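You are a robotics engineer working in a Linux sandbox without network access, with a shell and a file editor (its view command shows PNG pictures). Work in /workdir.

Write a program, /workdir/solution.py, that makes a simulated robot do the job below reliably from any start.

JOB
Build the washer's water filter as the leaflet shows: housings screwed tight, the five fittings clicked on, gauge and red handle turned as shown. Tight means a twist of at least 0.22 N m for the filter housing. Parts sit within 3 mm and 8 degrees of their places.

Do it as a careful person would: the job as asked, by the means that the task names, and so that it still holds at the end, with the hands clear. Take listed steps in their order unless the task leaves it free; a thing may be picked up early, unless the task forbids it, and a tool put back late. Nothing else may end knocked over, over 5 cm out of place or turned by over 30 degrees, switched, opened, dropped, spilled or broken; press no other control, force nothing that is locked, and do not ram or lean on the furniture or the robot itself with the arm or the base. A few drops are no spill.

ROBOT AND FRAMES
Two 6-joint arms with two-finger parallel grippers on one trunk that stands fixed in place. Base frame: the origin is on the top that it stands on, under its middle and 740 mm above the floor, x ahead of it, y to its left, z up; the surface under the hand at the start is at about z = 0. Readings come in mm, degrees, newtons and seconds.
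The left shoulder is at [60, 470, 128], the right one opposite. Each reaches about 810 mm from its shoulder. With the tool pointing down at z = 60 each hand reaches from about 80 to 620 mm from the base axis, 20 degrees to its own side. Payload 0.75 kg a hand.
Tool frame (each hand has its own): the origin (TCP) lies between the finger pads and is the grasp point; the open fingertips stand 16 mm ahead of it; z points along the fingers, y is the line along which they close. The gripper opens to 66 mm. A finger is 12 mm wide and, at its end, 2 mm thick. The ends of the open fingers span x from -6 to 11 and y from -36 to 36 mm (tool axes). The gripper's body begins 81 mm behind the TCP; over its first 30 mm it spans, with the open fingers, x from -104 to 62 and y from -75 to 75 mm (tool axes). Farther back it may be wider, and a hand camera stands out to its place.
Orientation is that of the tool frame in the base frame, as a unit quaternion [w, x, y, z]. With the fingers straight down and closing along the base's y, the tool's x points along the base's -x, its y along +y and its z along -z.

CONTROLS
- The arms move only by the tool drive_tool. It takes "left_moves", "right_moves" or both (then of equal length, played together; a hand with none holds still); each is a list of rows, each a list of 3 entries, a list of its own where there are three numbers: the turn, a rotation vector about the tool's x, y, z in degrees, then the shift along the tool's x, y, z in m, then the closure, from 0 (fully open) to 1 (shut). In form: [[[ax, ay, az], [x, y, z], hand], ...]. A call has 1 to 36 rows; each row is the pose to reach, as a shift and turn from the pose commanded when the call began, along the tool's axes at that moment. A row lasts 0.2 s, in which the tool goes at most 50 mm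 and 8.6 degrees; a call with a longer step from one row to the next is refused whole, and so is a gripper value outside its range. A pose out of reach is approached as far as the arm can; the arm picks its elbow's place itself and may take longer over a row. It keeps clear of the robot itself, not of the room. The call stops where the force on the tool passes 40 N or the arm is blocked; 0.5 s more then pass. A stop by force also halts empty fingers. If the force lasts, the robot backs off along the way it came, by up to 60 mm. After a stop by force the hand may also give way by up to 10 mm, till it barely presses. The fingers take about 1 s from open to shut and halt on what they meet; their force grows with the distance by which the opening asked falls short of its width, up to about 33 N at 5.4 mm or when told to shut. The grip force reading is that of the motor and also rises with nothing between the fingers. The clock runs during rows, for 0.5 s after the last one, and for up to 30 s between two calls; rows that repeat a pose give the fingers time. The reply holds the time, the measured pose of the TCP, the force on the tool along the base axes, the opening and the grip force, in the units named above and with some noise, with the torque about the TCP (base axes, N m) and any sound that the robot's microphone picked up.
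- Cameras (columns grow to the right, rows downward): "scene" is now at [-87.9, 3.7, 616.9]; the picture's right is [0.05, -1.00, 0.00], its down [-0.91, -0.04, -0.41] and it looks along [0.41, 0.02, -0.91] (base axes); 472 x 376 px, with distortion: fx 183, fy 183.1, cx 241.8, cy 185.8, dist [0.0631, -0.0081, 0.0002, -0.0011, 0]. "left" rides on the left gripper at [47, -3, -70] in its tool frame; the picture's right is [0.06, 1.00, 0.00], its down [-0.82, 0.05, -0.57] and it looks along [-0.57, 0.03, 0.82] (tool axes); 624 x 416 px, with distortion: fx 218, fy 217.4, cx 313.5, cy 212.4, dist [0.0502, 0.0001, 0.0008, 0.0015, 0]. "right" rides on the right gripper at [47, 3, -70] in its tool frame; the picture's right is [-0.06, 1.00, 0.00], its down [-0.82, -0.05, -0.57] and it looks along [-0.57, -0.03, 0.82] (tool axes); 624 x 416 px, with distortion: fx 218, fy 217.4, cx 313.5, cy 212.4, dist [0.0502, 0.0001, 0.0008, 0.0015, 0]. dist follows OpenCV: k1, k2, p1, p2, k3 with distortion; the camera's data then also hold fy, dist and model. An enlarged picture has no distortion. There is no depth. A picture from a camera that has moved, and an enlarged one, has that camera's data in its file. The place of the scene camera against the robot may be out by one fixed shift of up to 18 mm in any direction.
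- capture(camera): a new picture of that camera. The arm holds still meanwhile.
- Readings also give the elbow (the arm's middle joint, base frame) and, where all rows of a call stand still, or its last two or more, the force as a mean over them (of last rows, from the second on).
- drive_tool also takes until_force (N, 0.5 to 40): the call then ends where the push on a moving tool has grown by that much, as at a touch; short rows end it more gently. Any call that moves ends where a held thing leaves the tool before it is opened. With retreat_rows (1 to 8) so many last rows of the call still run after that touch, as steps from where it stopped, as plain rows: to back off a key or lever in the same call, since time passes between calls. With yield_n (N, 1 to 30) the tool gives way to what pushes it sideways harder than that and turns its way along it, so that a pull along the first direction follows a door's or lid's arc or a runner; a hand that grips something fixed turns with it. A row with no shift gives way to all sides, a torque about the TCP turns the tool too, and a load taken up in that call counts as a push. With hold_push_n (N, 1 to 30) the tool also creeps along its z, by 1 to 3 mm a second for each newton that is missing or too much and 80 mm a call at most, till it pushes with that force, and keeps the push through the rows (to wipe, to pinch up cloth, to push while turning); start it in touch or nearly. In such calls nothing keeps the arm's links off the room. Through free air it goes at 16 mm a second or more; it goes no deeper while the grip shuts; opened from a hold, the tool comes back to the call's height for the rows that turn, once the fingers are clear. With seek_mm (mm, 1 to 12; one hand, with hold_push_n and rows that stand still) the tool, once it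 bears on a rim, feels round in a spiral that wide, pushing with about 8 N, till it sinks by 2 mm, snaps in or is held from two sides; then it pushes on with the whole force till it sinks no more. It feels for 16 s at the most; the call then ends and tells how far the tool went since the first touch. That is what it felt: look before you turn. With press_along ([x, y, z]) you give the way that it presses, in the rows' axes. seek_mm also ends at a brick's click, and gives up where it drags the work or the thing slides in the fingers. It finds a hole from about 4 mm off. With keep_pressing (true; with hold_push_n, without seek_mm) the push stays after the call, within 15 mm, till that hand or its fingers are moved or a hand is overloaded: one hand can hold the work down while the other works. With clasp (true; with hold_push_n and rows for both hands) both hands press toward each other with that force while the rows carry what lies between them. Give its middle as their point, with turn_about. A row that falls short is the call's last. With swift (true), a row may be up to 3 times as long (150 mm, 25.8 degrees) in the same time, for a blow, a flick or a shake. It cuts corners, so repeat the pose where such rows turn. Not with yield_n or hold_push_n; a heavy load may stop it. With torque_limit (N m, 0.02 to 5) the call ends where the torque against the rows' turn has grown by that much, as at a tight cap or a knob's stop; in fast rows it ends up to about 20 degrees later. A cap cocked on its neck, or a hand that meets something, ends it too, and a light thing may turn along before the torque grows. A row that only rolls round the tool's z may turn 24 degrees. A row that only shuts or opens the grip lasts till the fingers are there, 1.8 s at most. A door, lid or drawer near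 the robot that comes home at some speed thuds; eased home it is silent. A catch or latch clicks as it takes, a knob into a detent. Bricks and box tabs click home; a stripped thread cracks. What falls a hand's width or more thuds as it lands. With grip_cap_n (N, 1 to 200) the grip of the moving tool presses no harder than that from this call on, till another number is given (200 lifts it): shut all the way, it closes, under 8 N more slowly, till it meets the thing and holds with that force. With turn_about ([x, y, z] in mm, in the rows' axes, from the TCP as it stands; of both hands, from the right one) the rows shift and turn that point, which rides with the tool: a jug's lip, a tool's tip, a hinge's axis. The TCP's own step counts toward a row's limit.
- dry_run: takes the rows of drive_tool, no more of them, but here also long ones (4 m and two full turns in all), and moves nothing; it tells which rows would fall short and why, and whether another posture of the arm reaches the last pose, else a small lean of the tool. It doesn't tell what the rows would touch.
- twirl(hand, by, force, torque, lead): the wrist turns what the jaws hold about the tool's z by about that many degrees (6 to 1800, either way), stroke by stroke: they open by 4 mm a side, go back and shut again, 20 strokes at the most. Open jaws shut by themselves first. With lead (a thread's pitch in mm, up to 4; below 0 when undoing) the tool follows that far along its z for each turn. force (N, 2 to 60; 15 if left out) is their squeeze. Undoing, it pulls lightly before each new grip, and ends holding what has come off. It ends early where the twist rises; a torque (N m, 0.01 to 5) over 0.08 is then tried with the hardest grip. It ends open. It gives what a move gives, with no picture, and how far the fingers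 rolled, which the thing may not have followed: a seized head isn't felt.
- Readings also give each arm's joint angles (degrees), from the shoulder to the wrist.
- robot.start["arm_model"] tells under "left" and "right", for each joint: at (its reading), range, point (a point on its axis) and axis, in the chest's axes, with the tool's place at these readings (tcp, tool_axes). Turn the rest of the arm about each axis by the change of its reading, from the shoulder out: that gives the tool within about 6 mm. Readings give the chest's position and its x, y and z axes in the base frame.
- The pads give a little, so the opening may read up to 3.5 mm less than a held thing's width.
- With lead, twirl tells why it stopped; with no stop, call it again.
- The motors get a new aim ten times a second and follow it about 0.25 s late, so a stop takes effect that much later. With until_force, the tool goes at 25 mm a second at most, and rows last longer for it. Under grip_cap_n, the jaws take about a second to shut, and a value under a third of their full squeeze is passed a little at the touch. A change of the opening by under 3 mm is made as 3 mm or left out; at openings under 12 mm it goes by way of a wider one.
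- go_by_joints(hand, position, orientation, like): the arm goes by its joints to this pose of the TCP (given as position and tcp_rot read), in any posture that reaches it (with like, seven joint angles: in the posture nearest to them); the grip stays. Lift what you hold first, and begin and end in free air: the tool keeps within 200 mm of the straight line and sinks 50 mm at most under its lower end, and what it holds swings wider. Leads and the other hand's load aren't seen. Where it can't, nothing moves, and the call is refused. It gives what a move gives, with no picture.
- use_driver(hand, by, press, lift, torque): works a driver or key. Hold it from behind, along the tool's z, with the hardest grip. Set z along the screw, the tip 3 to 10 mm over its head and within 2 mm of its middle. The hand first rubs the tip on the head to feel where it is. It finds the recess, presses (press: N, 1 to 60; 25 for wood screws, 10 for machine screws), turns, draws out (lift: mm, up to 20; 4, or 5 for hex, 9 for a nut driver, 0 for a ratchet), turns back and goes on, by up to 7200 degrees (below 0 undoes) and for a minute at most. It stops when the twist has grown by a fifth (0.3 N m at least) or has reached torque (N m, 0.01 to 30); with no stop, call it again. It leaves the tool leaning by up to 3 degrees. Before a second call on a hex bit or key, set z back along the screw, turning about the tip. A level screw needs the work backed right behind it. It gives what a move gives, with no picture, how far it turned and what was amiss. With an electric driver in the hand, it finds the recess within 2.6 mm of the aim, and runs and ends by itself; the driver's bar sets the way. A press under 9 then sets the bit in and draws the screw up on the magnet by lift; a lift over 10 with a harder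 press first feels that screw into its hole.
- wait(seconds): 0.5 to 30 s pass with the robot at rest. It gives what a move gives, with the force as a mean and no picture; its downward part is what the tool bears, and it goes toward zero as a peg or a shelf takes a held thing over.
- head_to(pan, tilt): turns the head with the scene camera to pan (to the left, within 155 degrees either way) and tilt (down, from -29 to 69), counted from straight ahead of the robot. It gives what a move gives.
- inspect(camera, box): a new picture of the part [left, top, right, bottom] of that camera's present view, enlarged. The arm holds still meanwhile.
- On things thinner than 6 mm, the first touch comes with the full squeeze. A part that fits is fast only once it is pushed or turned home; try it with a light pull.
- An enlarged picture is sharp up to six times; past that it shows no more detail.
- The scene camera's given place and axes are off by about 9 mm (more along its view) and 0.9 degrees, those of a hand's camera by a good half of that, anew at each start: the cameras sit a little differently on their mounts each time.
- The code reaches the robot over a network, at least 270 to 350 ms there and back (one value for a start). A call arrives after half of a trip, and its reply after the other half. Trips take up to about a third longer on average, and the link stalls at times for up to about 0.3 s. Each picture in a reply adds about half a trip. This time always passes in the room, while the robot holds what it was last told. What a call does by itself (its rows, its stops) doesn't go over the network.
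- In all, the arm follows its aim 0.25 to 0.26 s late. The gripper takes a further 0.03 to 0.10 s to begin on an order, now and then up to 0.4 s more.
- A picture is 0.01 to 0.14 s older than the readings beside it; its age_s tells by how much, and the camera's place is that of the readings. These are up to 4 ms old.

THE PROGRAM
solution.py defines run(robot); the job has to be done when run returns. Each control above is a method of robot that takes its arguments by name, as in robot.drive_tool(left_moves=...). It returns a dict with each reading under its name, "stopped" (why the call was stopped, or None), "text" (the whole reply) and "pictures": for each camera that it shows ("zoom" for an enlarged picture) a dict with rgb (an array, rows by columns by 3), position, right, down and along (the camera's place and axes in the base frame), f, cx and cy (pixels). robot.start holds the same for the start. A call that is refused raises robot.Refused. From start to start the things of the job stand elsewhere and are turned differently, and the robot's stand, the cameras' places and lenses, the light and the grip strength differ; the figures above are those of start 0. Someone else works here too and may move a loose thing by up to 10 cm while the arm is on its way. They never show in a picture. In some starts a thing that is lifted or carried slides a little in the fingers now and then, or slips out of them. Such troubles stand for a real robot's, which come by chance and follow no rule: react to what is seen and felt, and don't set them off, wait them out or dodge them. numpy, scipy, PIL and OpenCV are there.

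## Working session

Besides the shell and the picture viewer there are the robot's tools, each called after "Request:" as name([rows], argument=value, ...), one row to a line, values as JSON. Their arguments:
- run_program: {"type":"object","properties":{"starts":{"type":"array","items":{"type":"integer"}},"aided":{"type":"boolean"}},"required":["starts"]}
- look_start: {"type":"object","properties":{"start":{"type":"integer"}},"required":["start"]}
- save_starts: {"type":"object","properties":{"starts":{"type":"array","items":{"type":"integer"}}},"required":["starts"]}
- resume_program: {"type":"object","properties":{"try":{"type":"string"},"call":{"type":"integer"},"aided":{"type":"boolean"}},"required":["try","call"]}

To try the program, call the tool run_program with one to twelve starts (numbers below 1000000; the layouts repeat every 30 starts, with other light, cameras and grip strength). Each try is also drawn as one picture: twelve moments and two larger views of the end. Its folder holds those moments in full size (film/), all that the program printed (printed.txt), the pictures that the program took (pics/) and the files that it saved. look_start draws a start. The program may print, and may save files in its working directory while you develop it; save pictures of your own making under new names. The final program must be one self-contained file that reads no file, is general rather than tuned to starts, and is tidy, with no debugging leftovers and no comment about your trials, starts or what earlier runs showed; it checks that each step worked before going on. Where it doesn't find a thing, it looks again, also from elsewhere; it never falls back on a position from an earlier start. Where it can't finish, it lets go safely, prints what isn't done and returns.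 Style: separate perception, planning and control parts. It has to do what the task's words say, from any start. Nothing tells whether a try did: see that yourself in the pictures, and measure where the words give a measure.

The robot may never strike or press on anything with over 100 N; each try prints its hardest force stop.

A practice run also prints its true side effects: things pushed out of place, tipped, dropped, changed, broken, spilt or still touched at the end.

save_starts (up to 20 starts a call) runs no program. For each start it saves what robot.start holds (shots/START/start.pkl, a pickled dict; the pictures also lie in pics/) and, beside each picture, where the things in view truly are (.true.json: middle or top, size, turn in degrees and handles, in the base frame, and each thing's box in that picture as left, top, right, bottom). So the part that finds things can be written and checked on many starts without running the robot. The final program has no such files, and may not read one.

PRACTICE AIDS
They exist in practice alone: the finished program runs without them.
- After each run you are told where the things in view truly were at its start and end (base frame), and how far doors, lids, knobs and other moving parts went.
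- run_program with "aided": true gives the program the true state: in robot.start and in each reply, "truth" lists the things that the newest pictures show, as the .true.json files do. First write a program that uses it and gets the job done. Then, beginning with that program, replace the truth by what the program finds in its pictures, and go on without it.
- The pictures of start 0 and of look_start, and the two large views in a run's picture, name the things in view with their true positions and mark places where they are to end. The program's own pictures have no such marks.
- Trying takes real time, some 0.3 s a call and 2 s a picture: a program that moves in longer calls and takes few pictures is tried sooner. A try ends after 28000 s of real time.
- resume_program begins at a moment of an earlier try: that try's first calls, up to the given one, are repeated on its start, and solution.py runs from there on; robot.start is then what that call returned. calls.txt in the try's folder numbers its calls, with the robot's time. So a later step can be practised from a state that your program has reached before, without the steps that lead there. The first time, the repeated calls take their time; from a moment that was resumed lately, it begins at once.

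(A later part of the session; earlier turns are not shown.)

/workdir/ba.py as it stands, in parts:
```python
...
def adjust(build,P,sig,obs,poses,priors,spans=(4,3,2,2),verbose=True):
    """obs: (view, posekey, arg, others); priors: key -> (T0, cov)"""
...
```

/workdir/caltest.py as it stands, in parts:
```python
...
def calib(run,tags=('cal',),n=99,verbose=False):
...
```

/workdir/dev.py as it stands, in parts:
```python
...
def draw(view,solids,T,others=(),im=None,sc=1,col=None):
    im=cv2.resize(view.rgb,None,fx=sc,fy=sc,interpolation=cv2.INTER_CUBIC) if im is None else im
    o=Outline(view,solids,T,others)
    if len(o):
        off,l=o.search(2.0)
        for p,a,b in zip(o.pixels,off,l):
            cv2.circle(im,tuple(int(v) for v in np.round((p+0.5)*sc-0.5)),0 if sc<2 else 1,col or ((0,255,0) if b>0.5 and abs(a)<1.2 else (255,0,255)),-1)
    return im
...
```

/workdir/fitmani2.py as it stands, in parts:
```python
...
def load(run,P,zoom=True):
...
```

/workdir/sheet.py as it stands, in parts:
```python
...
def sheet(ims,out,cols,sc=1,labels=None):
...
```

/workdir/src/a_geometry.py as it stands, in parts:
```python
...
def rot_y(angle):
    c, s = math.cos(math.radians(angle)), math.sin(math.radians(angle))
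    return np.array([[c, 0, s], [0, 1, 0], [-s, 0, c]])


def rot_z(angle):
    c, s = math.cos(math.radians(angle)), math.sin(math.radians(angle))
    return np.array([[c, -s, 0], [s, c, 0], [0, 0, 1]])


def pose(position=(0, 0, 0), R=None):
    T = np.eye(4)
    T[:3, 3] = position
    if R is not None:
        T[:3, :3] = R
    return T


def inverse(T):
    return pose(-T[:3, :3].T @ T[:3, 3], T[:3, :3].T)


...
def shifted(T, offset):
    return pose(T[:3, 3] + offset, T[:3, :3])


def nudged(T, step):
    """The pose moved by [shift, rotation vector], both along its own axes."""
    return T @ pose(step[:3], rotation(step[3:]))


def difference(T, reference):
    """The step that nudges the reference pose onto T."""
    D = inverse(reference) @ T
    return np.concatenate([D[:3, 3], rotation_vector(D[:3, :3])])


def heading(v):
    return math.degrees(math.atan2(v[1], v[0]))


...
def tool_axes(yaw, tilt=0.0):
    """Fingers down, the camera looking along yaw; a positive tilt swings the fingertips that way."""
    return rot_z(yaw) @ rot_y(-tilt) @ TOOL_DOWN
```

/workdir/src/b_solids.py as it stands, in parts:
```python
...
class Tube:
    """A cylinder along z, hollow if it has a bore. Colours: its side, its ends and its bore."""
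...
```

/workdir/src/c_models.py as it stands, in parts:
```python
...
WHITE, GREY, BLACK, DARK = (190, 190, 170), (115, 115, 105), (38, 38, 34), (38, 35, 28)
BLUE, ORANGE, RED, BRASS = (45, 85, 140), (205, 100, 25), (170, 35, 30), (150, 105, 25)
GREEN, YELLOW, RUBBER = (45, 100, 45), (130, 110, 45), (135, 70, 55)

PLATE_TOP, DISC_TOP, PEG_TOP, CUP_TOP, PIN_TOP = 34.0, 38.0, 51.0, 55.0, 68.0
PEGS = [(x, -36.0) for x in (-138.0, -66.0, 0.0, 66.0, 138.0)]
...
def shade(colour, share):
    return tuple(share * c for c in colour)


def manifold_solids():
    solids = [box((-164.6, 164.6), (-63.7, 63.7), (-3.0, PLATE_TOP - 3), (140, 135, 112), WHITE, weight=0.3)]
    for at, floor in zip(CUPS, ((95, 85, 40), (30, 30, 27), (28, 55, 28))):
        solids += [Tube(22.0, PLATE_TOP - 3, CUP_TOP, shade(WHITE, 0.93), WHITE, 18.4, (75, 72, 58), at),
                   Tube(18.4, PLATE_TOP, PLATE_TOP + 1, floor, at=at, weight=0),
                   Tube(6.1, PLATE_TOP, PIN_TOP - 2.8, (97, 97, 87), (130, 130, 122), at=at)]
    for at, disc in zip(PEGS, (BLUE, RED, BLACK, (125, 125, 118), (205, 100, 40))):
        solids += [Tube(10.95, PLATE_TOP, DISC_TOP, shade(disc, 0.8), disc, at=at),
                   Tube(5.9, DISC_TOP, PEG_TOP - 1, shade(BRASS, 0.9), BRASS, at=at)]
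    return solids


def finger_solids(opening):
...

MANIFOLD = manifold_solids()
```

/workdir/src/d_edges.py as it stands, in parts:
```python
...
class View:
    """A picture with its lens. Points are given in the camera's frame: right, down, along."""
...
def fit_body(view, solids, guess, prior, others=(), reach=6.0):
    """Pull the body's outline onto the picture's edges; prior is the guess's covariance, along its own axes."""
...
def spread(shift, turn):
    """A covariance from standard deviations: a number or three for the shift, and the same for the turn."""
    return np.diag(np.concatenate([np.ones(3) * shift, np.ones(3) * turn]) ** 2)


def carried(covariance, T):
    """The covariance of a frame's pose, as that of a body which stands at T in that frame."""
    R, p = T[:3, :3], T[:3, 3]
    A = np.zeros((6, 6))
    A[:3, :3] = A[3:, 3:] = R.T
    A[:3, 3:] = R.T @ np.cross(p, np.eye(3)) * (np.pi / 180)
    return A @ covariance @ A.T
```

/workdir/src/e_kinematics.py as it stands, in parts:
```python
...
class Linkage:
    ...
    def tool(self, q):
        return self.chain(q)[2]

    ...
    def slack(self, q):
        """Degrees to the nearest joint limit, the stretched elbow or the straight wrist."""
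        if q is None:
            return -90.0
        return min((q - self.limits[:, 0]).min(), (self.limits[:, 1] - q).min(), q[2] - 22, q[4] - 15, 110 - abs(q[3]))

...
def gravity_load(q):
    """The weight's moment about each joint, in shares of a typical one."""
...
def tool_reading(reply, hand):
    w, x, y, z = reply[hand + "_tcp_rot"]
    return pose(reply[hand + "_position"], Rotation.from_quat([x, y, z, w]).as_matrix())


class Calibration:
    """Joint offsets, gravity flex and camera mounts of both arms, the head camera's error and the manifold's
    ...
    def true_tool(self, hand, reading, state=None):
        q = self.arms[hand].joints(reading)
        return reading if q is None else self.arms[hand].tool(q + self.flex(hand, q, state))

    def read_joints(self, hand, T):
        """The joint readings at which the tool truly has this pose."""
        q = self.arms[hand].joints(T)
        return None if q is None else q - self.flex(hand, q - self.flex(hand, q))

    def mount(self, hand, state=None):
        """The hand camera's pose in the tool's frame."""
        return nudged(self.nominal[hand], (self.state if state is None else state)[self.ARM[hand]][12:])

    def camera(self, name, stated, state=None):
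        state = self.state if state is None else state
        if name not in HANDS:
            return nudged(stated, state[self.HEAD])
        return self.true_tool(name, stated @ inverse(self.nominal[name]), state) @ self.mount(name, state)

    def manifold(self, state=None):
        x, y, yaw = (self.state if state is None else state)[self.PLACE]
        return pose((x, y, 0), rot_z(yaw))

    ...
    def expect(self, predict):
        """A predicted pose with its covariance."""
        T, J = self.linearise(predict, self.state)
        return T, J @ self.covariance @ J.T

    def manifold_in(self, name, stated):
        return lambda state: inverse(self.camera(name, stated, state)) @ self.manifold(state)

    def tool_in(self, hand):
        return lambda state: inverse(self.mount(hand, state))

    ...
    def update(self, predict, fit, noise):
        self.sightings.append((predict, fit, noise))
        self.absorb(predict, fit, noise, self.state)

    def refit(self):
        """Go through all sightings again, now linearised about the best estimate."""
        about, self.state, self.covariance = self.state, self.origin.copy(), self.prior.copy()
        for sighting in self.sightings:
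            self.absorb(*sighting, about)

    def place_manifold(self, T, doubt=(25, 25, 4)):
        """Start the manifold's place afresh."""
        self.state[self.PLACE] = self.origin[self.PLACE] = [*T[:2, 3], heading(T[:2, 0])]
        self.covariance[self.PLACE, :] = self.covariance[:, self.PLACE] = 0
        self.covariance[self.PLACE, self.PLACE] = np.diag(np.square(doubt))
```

```bash
cd /workdir; cat > fitparts.py <<'EOF'
exec(open('caltest.py').read().split("if __name__")[0])
C,_=calib('006_start0')
d=pickle.load(open('runs/007_start0/data.pkl','rb'))
def lying(c,yaw,L,r): 
    R=rot_z(yaw)@rot_y(90);return pose(np.array([c[0],c[1],r])-R[:,2]*L/2,R)
def coupling(P,_):
    r,h,b,r2,o0,o1,ro,top=P
    return [Tube(r,0,h,ORANGE,shade(ORANGE,.75),b,shade(ORANGE,.35)),Tube(r2,h,top,GREY),Tube(ro,o0,o1,BLACK)]
def handle(P,_):
    r,h,b,L,w,z0,z1=P
    return [Tube(r,0,h,RED,shade(RED,.8),b,shade(RED,.35)),box((-L,L),(-w,w),(z0,z1),RED)]
def gauge(P,_):
    r,h,R,top,rd=P
    return [Tube(r,0,h,shade(BRASS,.8)),Tube(R,h,top,(115,107,85),(125,122,105)),Tube(rd,top-1,top+.1,(215,212,190))]
def cap(P,_): return [Tube(P[0],0,P[1],BLACK)]
def cart(P,_):
    r,R,h0,h1,top,b=P
    return [Tube(R,0,h0,(135,130,110)),Tube(r,h0,h1,GREEN),Tube(R,h1,top,shade(WHITE,.8),WHITE,b,BLACK)]
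def collar(P,_): return [Tube(P[0],0,P[2],shade(RUBBER,.6),RUBBER,P[1],shade(RUBBER,.5))]
def housing(P,_):
    r,b,h0,h1,h2,r2,top=P
    return [Tube(r,0,h0,BLUE,BLUE,b,shade(BLUE,.7)),Tube(r,h1,h2,BLUE),Tube(r2,h2,top,BLUE)]
Rh=rot_z(-137)@np.array([[1,0,0],[0,0,-1],[0,1,0]])
jobs=[('coupling',coupling,[12.5,22,6.3,8,31,33.5,9,41],lying([260,-343],-41,42,12.5),[31,33]),
('handle',handle,[12,19,6.3,23.5,5,18,29.5],pose(np.array([298,-251,12])-Rh[:,2]*15,Rh),[35,37,39]),
('gauge',gauge,[12.5,18,20.5,34,19],pose([392,-278,0]),[41]),
('cap',cap,[10.5,19],pose([459,-224,0]),[43,41]),
('cart',cart,[17,17.5,3,88,92,6.5],pose([383,-142,0]),[45]),
('collar',collar,[27,22.6,9],pose([283,354,0]),[27]),
('housing',housing,[27,23.5,18,70,89,25,92],lying([440,481],93,92,27),[21,23,25])]
ims=[]
for name,build,P,W,idx in jobs:
    obs=[];poses={};pri={}
    for i in idx:
        p=d['pics'][i];v=View(p);cam=C.camera(p['cam'],v.stated);G=inverse(cam)@W;oth=[(finger_solids(66),inverse(C.mount(p['cam'])))]
        f=fit_body(v,build(P,0),G,spread(3,2),oth,reach=50);poses[i]=f.pose;pri[i]=(G,spread(3,2));obs.append((v,i,0,oth))
    sig=np.ones(len(P))*2;sig[2 if name=='gauge' else 1 if name=='cart' else 0]=0.01
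    P,s=adjust(build,P,sig,obs,poses,pri,spans=(6,4,3,2,2,1.5))
    print(name,P,s)
    for v,i,_,oth in obs:
        T=C.camera(d['pics'][i]['cam'],v.stated)@poses[i];print('    ',T[:3,3],T[:3,2])
    v,i,_,oth=obs[-1];ims.append(draw(v,build(P,0),poses[i],oth))
sheet(ims,'v/e.png',4,0.75)
EOF
python3 fitparts.py
```

```text
006_start0 [ 212.24    5.37 -107.04] [209.0, 7.0, 34.0] -107.0 
   [ 0.31  0.51 -0.49 -0.27 -0.73  2.95  0.    0.03  0.14 -0.09 -0.43  0.   -1.09  3.7   4.55  0.22  0.06  0.08]
   [-0.24  0.21  0.01 -0.55  0.35  2.23  0.    0.13 -0.15  0.15  0.06  0.   -0.11  0.89 -5.11 -0.09 -0.38 -0.18]
score 0.56 0.52
coupling [12.5  22.32  6.12  7.75 31.49 33.84  8.78 41.79] [0.01 0.07 0.1  0.04 0.08 0.09 0.05 0.14]
     [ 240.89 -328.97    9.84] [ 0.75 -0.66 -0.01]
     [ 242.09 -329.76   10.15] [ 0.75 -0.66 -0.02]
score 0.62 0.56
handle [12.   19.35  7.33 23.62  3.93 17.46 29.91] [0.01 0.16 0.06 0.05 0.05 0.08 0.08]
     [ 305.77 -262.48   10.11] [-0.69  0.73  0.01]
     [ 306.64 -262.65   10.05] [-0.69  0.72  0.03]
     [ 304.42 -261.45    9.56] [-0.69  0.73 -0.01]
score 0.75 0.75
gauge [12.26 19.48 20.5  34.54 18.91] [0.08 0.14 0.01 0.14 0.04]
     [ 389.2  -278.25   -1.82] [0.01 0.   1.  ]
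score 0.97 0.95
cap [10.5 18.7] [0.01 0.08]
     [ 457.75 -224.48   -1.86] [-0.04 -0.01  1.  ]
     [ 457.95 -223.95   -2.04] [0. 0. 1.]
score 0.75 0.75
cart [17.51 17.5   5.7  87.92 92.48  6.62] [0.06 0.01 0.2  0.58 0.55 0.2 ]
     [ 382.04 -141.98   -1.94] [-0. -0.  1.]
score 0.89 0.89
collar [27.   22.94  8.1 ] [0.01 0.03 0.17]
     [285.05 354.43   0.55] [ 0. -0.  1.]
score 0.47 0.42
housing [27.   23.83 15.75 70.22 89.43 24.51 92.29] [0.01 0.15 0.09 0.17 0.19 0.14 0.16]
     [445.63 434.81  25.02] [-0.05  1.    0.01]
     [444.92 434.36  24.42] [-0.05  1.    0.01]
     [445.62 434.68  26.81] [-0.05  1.   -0.01]
```

```bash
cd /workdir; python3 - <<'EOF'
s=open('src/c_models.py').read()
s=s.replace("34.0, 38.0, 51.0, 55.0, 68.0","36.0, 40.0, 53.0, 57.0, 68.0").replace("PIN_TOP - 2.8","PIN_TOP - 0.8").replace("(-3.0, PLATE_TOP - 3)","(-1.0, PLATE_TOP - 3)")
s=s.replace("MANIFOLD = manifold_solids()\n",'''def coupling_solids(colour):
    return [Tube(12.5, 0, 22.3, colour, shade(colour, 0.75), 6.2, shade(colour, 0.35)),
            Tube(7.75, 22.3, 41.8, GREY), Tube(8.8, 31.5, 33.8, BLACK)]


def cartridge_solids(colour):
    return [Tube(17.5, 0, 4, shade(WHITE, 0.7), WHITE, 6.6, BLACK), Tube(17.4, 4, 88, colour, BLACK),
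            Tube(17.5, 88, 92, shade(WHITE, 0.8), WHITE, 6.6, BLACK)]


MANIFOLD = manifold_solids()
HANDLE = [Tube(12.0, 0, 19.4, RED, shade(RED, 0.8), 6.6, shade(RED, 0.35)), box((-23.7, 23.7), (-4.2, 4.2), (17.6, 29.9), RED)]
GAUGE = [Tube(12.3, 0, 19.2, shade(BRASS, 0.8)), Tube(20.5, 19.2, 34.2, (115, 107, 85), (125, 122, 105)),
         Tube(18.9, 33.2, 34.3, (215, 212, 190))]
CAP = [Tube(10.5, 0, 18.7, BLACK)]
COLLAR = [Tube(27.0, 0, 8.7, shade(RUBBER, 0.6), RUBBER, 22.9, shade(RUBBER, 0.5))]
HOUSING = [Tube(27.0, 0, 15.8, BLUE, BLUE, 23.7, shade(BLUE, 0.7)), Tube(27.0, 70.1, 89.3, BLUE), Tube(24.5, 89.3, 92.0, BLUE)]
''')
open('src/c_models.py','w').write(s)
EOF
cat > src/k_drive.py <<'EOF'
# ======================================================================================
# Control: moving one hand accurately with soft, sticky joints
# ======================================================================================

OPEN_WIDTH = 66.0


class Trouble(Exception):
    """A step did not go as planned."""


def joint_sag(q):
    """How far beyond its command each joint hangs, in the middle of its friction band."""
    return gravity_load(q) * [0, 1.27, 0.35, 0.6, 0.4, 0]


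def joint_friction(q):
    """Half the width of each joint's friction band."""
    return np.array([0.2, 0.35, 0.55, 0.12, 0.25, 0.3]) + np.abs(gravity_load(q)) * [0, 0.65, 0, 0, 0, 0]


class Link:
    """The connection to the robot, with its latest readings."""

    def __init__(self, robot):
        self.robot, self.readings = robot, robot.start

    def call(self, control, **arguments):
        reply = getattr(self.robot, control)(**arguments)
        if "left_position" in reply:
            self.readings = reply
        return reply


class Hand:
    """Drives one arm in true poses: the calibration, the joints' sag and their friction are allowed for."""

    def __init__(self, link, calibration, name):
        self.link, self.calibration, self.name = link, calibration, name
        self.arm = calibration.arms[name]
        self.command = self.joints()
        self.closure = 0.0
        self.lead = np.zeros((2, 6))

    def reading(self, key):
        return self.link.readings[f"{self.name}_{key}"]

    def joints(self):
        q = self.arm.joints(tool_reading(self.link.readings, self.name))
        return np.delete(self.reading("joint angles"), 2) if q is None else q

    def pose(self):
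        return self.calibration.true_tool(self.name, tool_reading(self.link.readings, self.name))

    def send(self, commands, closure=None, **options):
        """Play joint commands as rows; returns the reply of the last call, which may be a stop."""
        self.closure = self.closure if closure is None else closure
        for first in range(0, len(commands), 16):
            chunk, origin = commands[first:first + 16], self.arm.tool(self.command)
            steps = [difference(self.arm.tool(q), origin) for q in chunk]
            rows = [[step[3:].tolist(), (step[:3] / 1000).tolist(), self.closure] for step in steps]
            reply = self.link.call("drive_tool", **{self.name + "_moves": rows}, **options)
            self.command = np.array(chunk[-1])
            if reply["stopped"]:
                break
        return reply

    def divide(self, corners, step, turn=8.0):
        """Joint commands from the present one through the corners, in steps that fit into rows."""
        commands, last = [], self.command
        for corner in corners:
            count = 1
            while True:
                line = np.linspace(last, corner, count + 1)
                poses = [self.arm.tool(q) for q in line]
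                moves = np.array([difference(b, a) for a, b in zip(poses, poses[1:])])
                excess = max(np.linalg.norm(moves[:, :3], axis=1).max() / step, np.linalg.norm(moves[:, 3:], axis=1).max() / turn)
                if excess <= 1:
                    break
                count = max(count + 1, int(count * excess))
            commands += list(line[1:])
            last = corner
        return commands

    def aim(self, goal, travel):
        """The command that brings the joints to the goal when they arrive moving by travel."""
        way = np.sign(travel)
        lead = np.where(way > 0, self.lead[0], self.lead[1])
        command = goal - joint_sag(goal) + way * joint_friction(goal) + lead
        return np.where(np.abs(travel) > 0.06, command, self.command)

    def resync(self):
        """Make the robot's commanded pose known again; the hand must be in free air."""
        command = self.joints() - joint_sag(self.joints())
        T = self.arm.tool(command)
        x, y, z, w = Rotation.from_matrix(T[:3, :3]).as_quat()
        self.link.call("go_by_joints", hand=self.name, position=T[:3, 3].tolist(), orientation=[w, x, y, z],
                       like=np.insert(command, 2, 0.0).tolist())
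        self.command, self.lead = command, np.zeros((2, 6))

    def step_to(self, T, speed=30.0, learn=0.0):
        goal = self.calibration.read_joints(self.name, T)
        travel = goal - self.joints()
        reply = self.send(self.divide([self.aim(goal, travel)], speed))
        miss = np.where(np.abs(travel) > 0.06, goal - self.joints(), 0.0)
        self.lead += learn * np.clip(miss, -0.5, 0.5) * [travel > 0, travel < 0]
        return reply

    def grip(self, closure, force=200):
        return self.send([self.command], closure, grip_cap_n=force)
EOF
cat > x/head.py <<'EOF'
import math, pickle, time
from dataclasses import dataclass, field
import cv2
import numpy as np
from scipy.spatial import ConvexHull
from scipy.spatial.transform import Rotation
np.set_printoptions(suppress=True,precision=2,linewidth=200)
PIXEL_ORIGIN=0.5
EOF
cat > x/rig.py <<'EOF'
class Rig:
    def __init__(s,robot):
        s.link=Link(robot);s.C=Calibration(robot.start);s.H={h:Hand(s.link,s.C,h) for h in HANDS};s.log=[];s.out=open('log.txt','w')
        call=s.link.call
        def logged(c,**k):
            r=call(c,**k);s.log.append((c,k,{a:b for a,b in r.items() if a not in('pictures','truth')},{h:s.H[h].command.copy() for h in HANDS}))
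            if r.get('stopped'): s.p('   STOP',c,r['stopped'])
            return r
        s.link.call=logged;s.st=robot.start;s.truth=list(robot.start['truth'])
    def p(s,*a): print(*a,file=s.out,flush=True)
    def save(s): pickle.dump(s.log,open('log.pkl','wb'))
    def view(s,c,box=None):
        r=s.link.call('capture',camera=c) if box is None else s.link.call('inspect',camera=c,box=[float(b) for b in box])
        s.truth=r.get('truth');return View(list(r['pictures'].values())[0])
    def fingers(s,h): return (finger_solids(s.H[h].reading('width')),inverse(s.C.mount(h)))
    def go(s,h,T,speed=35):
        H=s.H[h];q0=H.command;T0=H.pose();g=s.C.read_joints(h,T);n=6;q=[]
        for k in range(1,n):
            R=H.arm.tool(H.joints()+(g-H.joints())*k/n)[:3,:3]
            qq=s.C.read_joints(h,pose(T0[:3,3]+(T[:3,3]-T0[:3,3])*k/n,R));q.append(qq-joint_sag(qq))
        far=np.linalg.norm(T0[:3,3]-T[:3,3])>60
        return H.send(H.divide((q if far else [])+[H.aim(g,g-(q[-1]+joint_sag(q[-1]) if far else H.joints()))],speed))
    def settle(s,h,T,n=5,tol=0.5,tag=None):
        H=s.H[h];E=[]
        for i in range(n):
            e=H.pose()[:3,3]-T[:3,3];E.append(e.round(1).tolist())
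            if np.hypot(*e[:2])<tol and abs(e[2])<2*tol: break
            H.step_to(T,learn=0.6)
        if tag: s.p(tag,E,H.pose()[:3,3]-T[:3,3])
    def mani(s,h,others=(),reach=8):
        C=s.C;v=s.view(h);pr=C.manifold_in(h,v.stated);G,cov=C.expect(pr);noise=carried(C.WOBBLE,G)
        f=fit_body(v,MANIFOLD,G,4*(cov+noise),[s.fingers(h)]+list(others),reach=reach)
        s.p('mani',h,round(f.score,2),f.edges,difference(f.pose,G))
        if f.score>0.55: C.update(pr,f,noise)
        return v,f
    def calibrate(s):
        C=s.C;t=s.truth[0];C.place_manifold(pose(np.r_[t['centre'][:2],0],rot_z(t['yaw'])),(1,1,0.5))
        for h in HANDS:
            v=View(s.st['pictures'][h]);G,cov=C.expect(C.tool_in(h))
            f=max((fit_body(v,finger_solids(66),nudged(G,[0,0,z,0,0,0]),cov,reach=30) for z in(-6,0,6)),key=lambda f:f.score)
            C.update(C.tool_in(h),f,spread(0.3,0.1));s.H[h].resync()
        for h in HANDS: s.park(h)
        c=C.manifold()[:3,3]
        for h in HANDS:
            sg=1 if h=='left' else -1;az=heading(c-C.arms[h].shoulder)
            for i,(dy,yaw,tilt,z) in enumerate([(110,0,0,190),(110,-80,0,150),(60,80,0,150),(40,0,25,150),(120,30,-25,170),(170,-30,15,150)]):
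                s.go(h,pose([c[0],c[1]+sg*dy,z],tool_axes(az+sg*yaw,tilt)));s.mani(h,reach=36 if i<3 else 10)
            C.refit();s.park(h)
        s.p(C.state)
    def park(s,h):
        T=s.H[h].pose();s.go(h,shifted(T,[0,0,max(0,170-T[2,3])]));s.go(h,pose([270,470 if h=='left' else -470,250],tool_axes(0)))
EOF
cat > x/e4.py <<'EOF'
def run(robot):
    R=Rig(robot);R.calibrate();rng=np.random.default_rng(0)
    for h in HANDS:
        sg=1 if h=='left' else -1
        for i in range(9):
            p=np.array([rng.uniform(150,400),sg*rng.uniform(0,400),rng.uniform(150,170)])
            T=pose(p,tool_axes(heading(p-R.C.arms[h].shoulder)+rng.uniform(-60,60)))
            if R.C.arms[h].slack(R.C.arms[h].joints(shifted(T,[0,0,30])))<3: continue
            R.go(h,shifted(T,[0,0,30]));R.go(h,T,10);R.settle(h,T,6,0.4,'settle')
            for k in range(1,4):
                U=shifted(T,[0,0,-4*k]);R.H[h].step_to(U,learn=0.6);R.p('    down',R.H[h].pose()[:3,3]-U[:3,3])
        R.park(h)
    R.save()
EOF
cat > mk.sh <<'EOF'
#!/bin/bash
cd /workdir; cat x/head.py src/[a-y]_*.py x/rig.py x/$1.py > solution.py; python3 -m py_compile solution.py
EOF
chmod +x mk.sh; ./mk.sh e4
```

```text
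(no output)
```

Request:
run_program(starts=[0], aided=true)

```text
start 0: the program ran to its end; ended at 290 s after 198 calls; force stops 0; side effects: none; picture: runs/008_start0/film.png
truly, at the start (base frame, mm): filter manifold middle [209.0, 7.0, 34.0], turned -107.0 degrees; sealing collar middle [389.0, 377.0, 5.0], turned -160.0 degrees; sediment cartridge middle [129.0, -248.0, 46.0], turned 86.0 degrees; sealing collar middle [281.0, 355.0, 5.0], turned -132.0 degrees; carbon cartridge middle [432.0, 68.0, 46.0], turned -35.0 degrees; sealing collar middle [370.0, 223.0, 5.0], turned 127.0 degrees; resin cartridge middle [380.0, -140.0, 46.0], turned 62.0 degrees; filter housing middle [489.0, 262.0, 27.0], turned 9.0 degrees; filter housing middle [80.0, 280.0, 27.0], turned -42.0 degrees; filter housing middle [439.0, 482.0, 27.0], turned -87.0 degrees; inlet coupling middle [360.0, -81.0, 13.0], turned -8.0 degrees; outlet coupling middle [257.0, -341.0, 13.0], turned -41.0 degrees; valve handle middle [295.0, -249.0, 12.0], turned -137.0 degrees; bleed cap middle [456.0, -222.0, 10.0], turned -34.0 degrees; pressure gauge middle [389.0, -276.0, 17.0], turned 112.0 degrees; filter leaflet middle [623.0, -65.0, 133.0], turned -89.0 degrees
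truly, at the end (base frame, mm): filter manifold middle [209.0, 7.0, 34.0], turned -107.0 degrees; sealing collar middle [389.0, 377.0, 5.0], turned -160.0 degrees; sediment cartridge middle [129.0, -248.0, 46.0], turned 86.0 degrees; sealing collar middle [281.0, 355.0, 5.0], turned -132.0 degrees; carbon cartridge middle [432.0, 68.0, 46.0], turned -35.0 degrees; sealing collar middle [370.0, 223.0, 5.0], turned 127.0 degrees; resin cartridge middle [380.0, -140.0, 46.0], turned 62.0 degrees; filter housing middle [489.0, 262.0, 27.0], turned 9.0 degrees; filter housing middle [80.0, 280.0, 27.0], turned -42.0 degrees; filter housing middle [439.0, 482.0, 27.0], turned -87.0 degrees; inlet coupling middle [360.0, -81.0, 13.0], turned -8.0 degrees; outlet coupling middle [257.0, -341.0, 13.0], turned -41.0 degrees; valve handle middle [295.0, -249.0, 12.0], turned -137.0 degrees; bleed cap middle [456.0, -222.0, 10.0], turned -34.0 degrees; pressure gauge middle [389.0, -276.0, 17.0], turned 112.0 degrees
```

```bash
cd /workdir; cat runs/008_start0/log.txt | cut -c1-200 | head -60
```

```text
mani left 0.88 383 [-0.16 -7.74 -1.13 -1.1  -0.4  -2.65]
mani left 0.92 277 [ 0.7  -2.43 -0.5  -0.57  0.05 -0.04]
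mani left 0.93 385 [-1.26  1.1   0.49  0.03  0.15 -0.04]
mani left 0.86 313 [ 0.51  0.02 -0.08 -0.01 -0.18 -0.06]
mani left 0.92 231 [ 0.02  0.28 -0.45 -0.03  0.02 -0.05]
mani left 0.84 347 [ 0.31 -1.22 -0.66 -0.18 -0.04 -0.03]
mani right 0.86 368 [  1.11 -10.89   0.73  -0.42   0.8    2.14]
mani right 0.8 274 [-1.67 -0.22  0.11 -0.4   0.12 -0.  ]
mani right 0.87 404 [-0.19 -0.63  0.07  0.12  0.02 -0.02]
mani right 0.89 318 [-0.62 -1.13 -0.16 -0.19  0.22  0.1 ]
mani right 0.88 231 [-0.05 -0.52 -0.05 -0.11  0.15  0.07]
mani right 0.84 345 [ 0.16 -0.71 -0.32 -0.01  0.03  0.11]
[   0.23    0.36   -0.65   -0.37   -0.47    2.99    0.      0.02    0.21   -0.1    -0.11    0.     -1.07    3.61    4.42    0.14    0.08    0.09   -0.33    0.34   -0.59   -0.6     0.81    2.13
    0.      0.02   -0.01    0.11    0.17    0.     -0.12    0.82   -5.23   -0.12   -0.41   -0.18    0.      0.      0.      0.      0.      0.    213.17    5.94 -106.98]
settle [[-1.7, -0.3, 0.4], [-0.8, 0.9, -0.6], [0.3, 0.0, -0.7]] [ 0.31  0.   -0.67]
    down [-0.1  -0.51 -0.18]
    down [ 0.12  0.16 -0.98]
    down [0.33 0.45 0.42]
settle [[0.5, 1.7, 0.4], [-0.0, 0.7, -0.4], [-0.1, 0.1, -0.4]] [-0.12  0.14 -0.39]
    down [ 0.09 -1.57  0.49]
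    down [0.53 0.64 0.7 ]
    down [-0.55  0.52 -0.5 ]
settle [[-0.8, -0.5, -0.0], [2.2, -0.9, 1.1], [0.5, 0.2, -0.4], [-0.5, 1.7, -0.8], [-1.5, -0.1, 0.1], [0.8, 0.0, 0.5]] [0.13 0.53 0.27]
    down [-0.95  0.52  0.16]
    down [ 0.08 -0.31 -0.46]
    down [ 0.2  -0.22  0.14]
settle [[-0.4, 0.5, -0.7], [0.6, -0.2, -0.5], [0.3, -0.1, 0.8], [-1.0, -0.2, 1.2], [0.3, 0.0, 0.3]] [0.32 0.   0.34]
    down [-0.86  0.59 -1.09]
    down [-0.25  0.17 -0.19]
    down [-0.14 -0.04  0.1 ]
settle [[-1.0, -0.2, 0.0], [-0.6, 0.8, -2.3], [-0.1, 0.5, 2.4], [0.3, 0.1, -0.8], [-0.8, -0.7, -0.3], [-0.9, -0.5, 1.1]] [-0.87 -0.41  1.21]
    down [ 0.66  0.86 -0.29]
    down [ 0.25  0.84 -1.2 ]
    down [-0.15  0.24 -0.03]
settle [[0.8, 0.1, 0.7], [-0.2, -0.8, 0.3], [0.5, -0.3, -0.1], [-0.5, -0.2, 0.4], [-0.8, -0.0, 0.4], [-1.1, -0.3, 0.5]] [ 0.21  0.2  -0.95]
    down [-0.09 -0.42  0.46]
    down [-1.07  1.35 -0.34]
    down [0.23 0.14 0.46]
settle [[1.5, -0.2, 0.5], [0.8, -0.4, -0.2], [-0.4, -1.3, 0.2], [0.4, 0.4, 0.0], [0.2, 0.7, -0.1], [-0.5, -0.4, 1.3]] [-0.81 -2.45  2.45]
    down [0.25 0.06 0.12]
    down [ 0.77  0.14 -0.28]
    down [-0.12  0.12 -0.89]
settle [[-0.4, 1.0, -0.4], [0.3, 1.2, 0.2], [0.0, 0.3, 0.3]] [0.   0.29 0.32]
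    down [-0.18  0.07 -0.36]
    down [ 0.03 -0.26 -0.38]
    down [-0.26  0.12  0.9 ]
settle [[0.7, 0.5, 0.5], [-0.1, 0.5, -0.6], [-0.8, -1.3, -0.8], [1.2, 0.5, 1.0], [1.3, 1.1, 1.3], [-1.1, 0.2, -1.1]] [-1.15 -0.18 -0.56]
    down [-0.35 -0.28  0.02]
    down [ 0.27  0.24 -0.1 ]
    down [ 0.18 -0.15 -0.11]
settle [[-1.7, 0.2, 0.4], [-0.6, -1.1, -1.2], [0.6, -0.5, 0.3], [-0.7, -1.2, -2.0], [-0.8, -1.0, -2.4], [-1.0, -0.4, -0.1]] [ 0.84 -0.73  0.68]
    down [-0.94  0.01 -0.93]
    down [ 0.16 -0.19 -1.33]
    down [0.56 0.12 0.36]
settle [[1.7, -0.8, 0.7], [0.4, 0.4, -0.1], [0.2, 0.4, -0.1], [0.1, 0.4, -0.1], [-0.0, 0.3, -0.2]] [-0.    0.34 -0.24]
    down [-0.29  0.25  0.86]
    down [-0.28  0.18 -0.36]
    down [0.64 0.69 0.52]
settle [[0.0, 0.9, -1.1], [0.8, 0.9, 1.2], [-0.6, -1.0, -1.7], [0.9, 1.5, 0.7], [-1.2, -0.2, -0.4], [-0.1, -0.4, 0.5]] [-0.07 -0.37  0.49]
    down [1.33 0.82 1.26]
```

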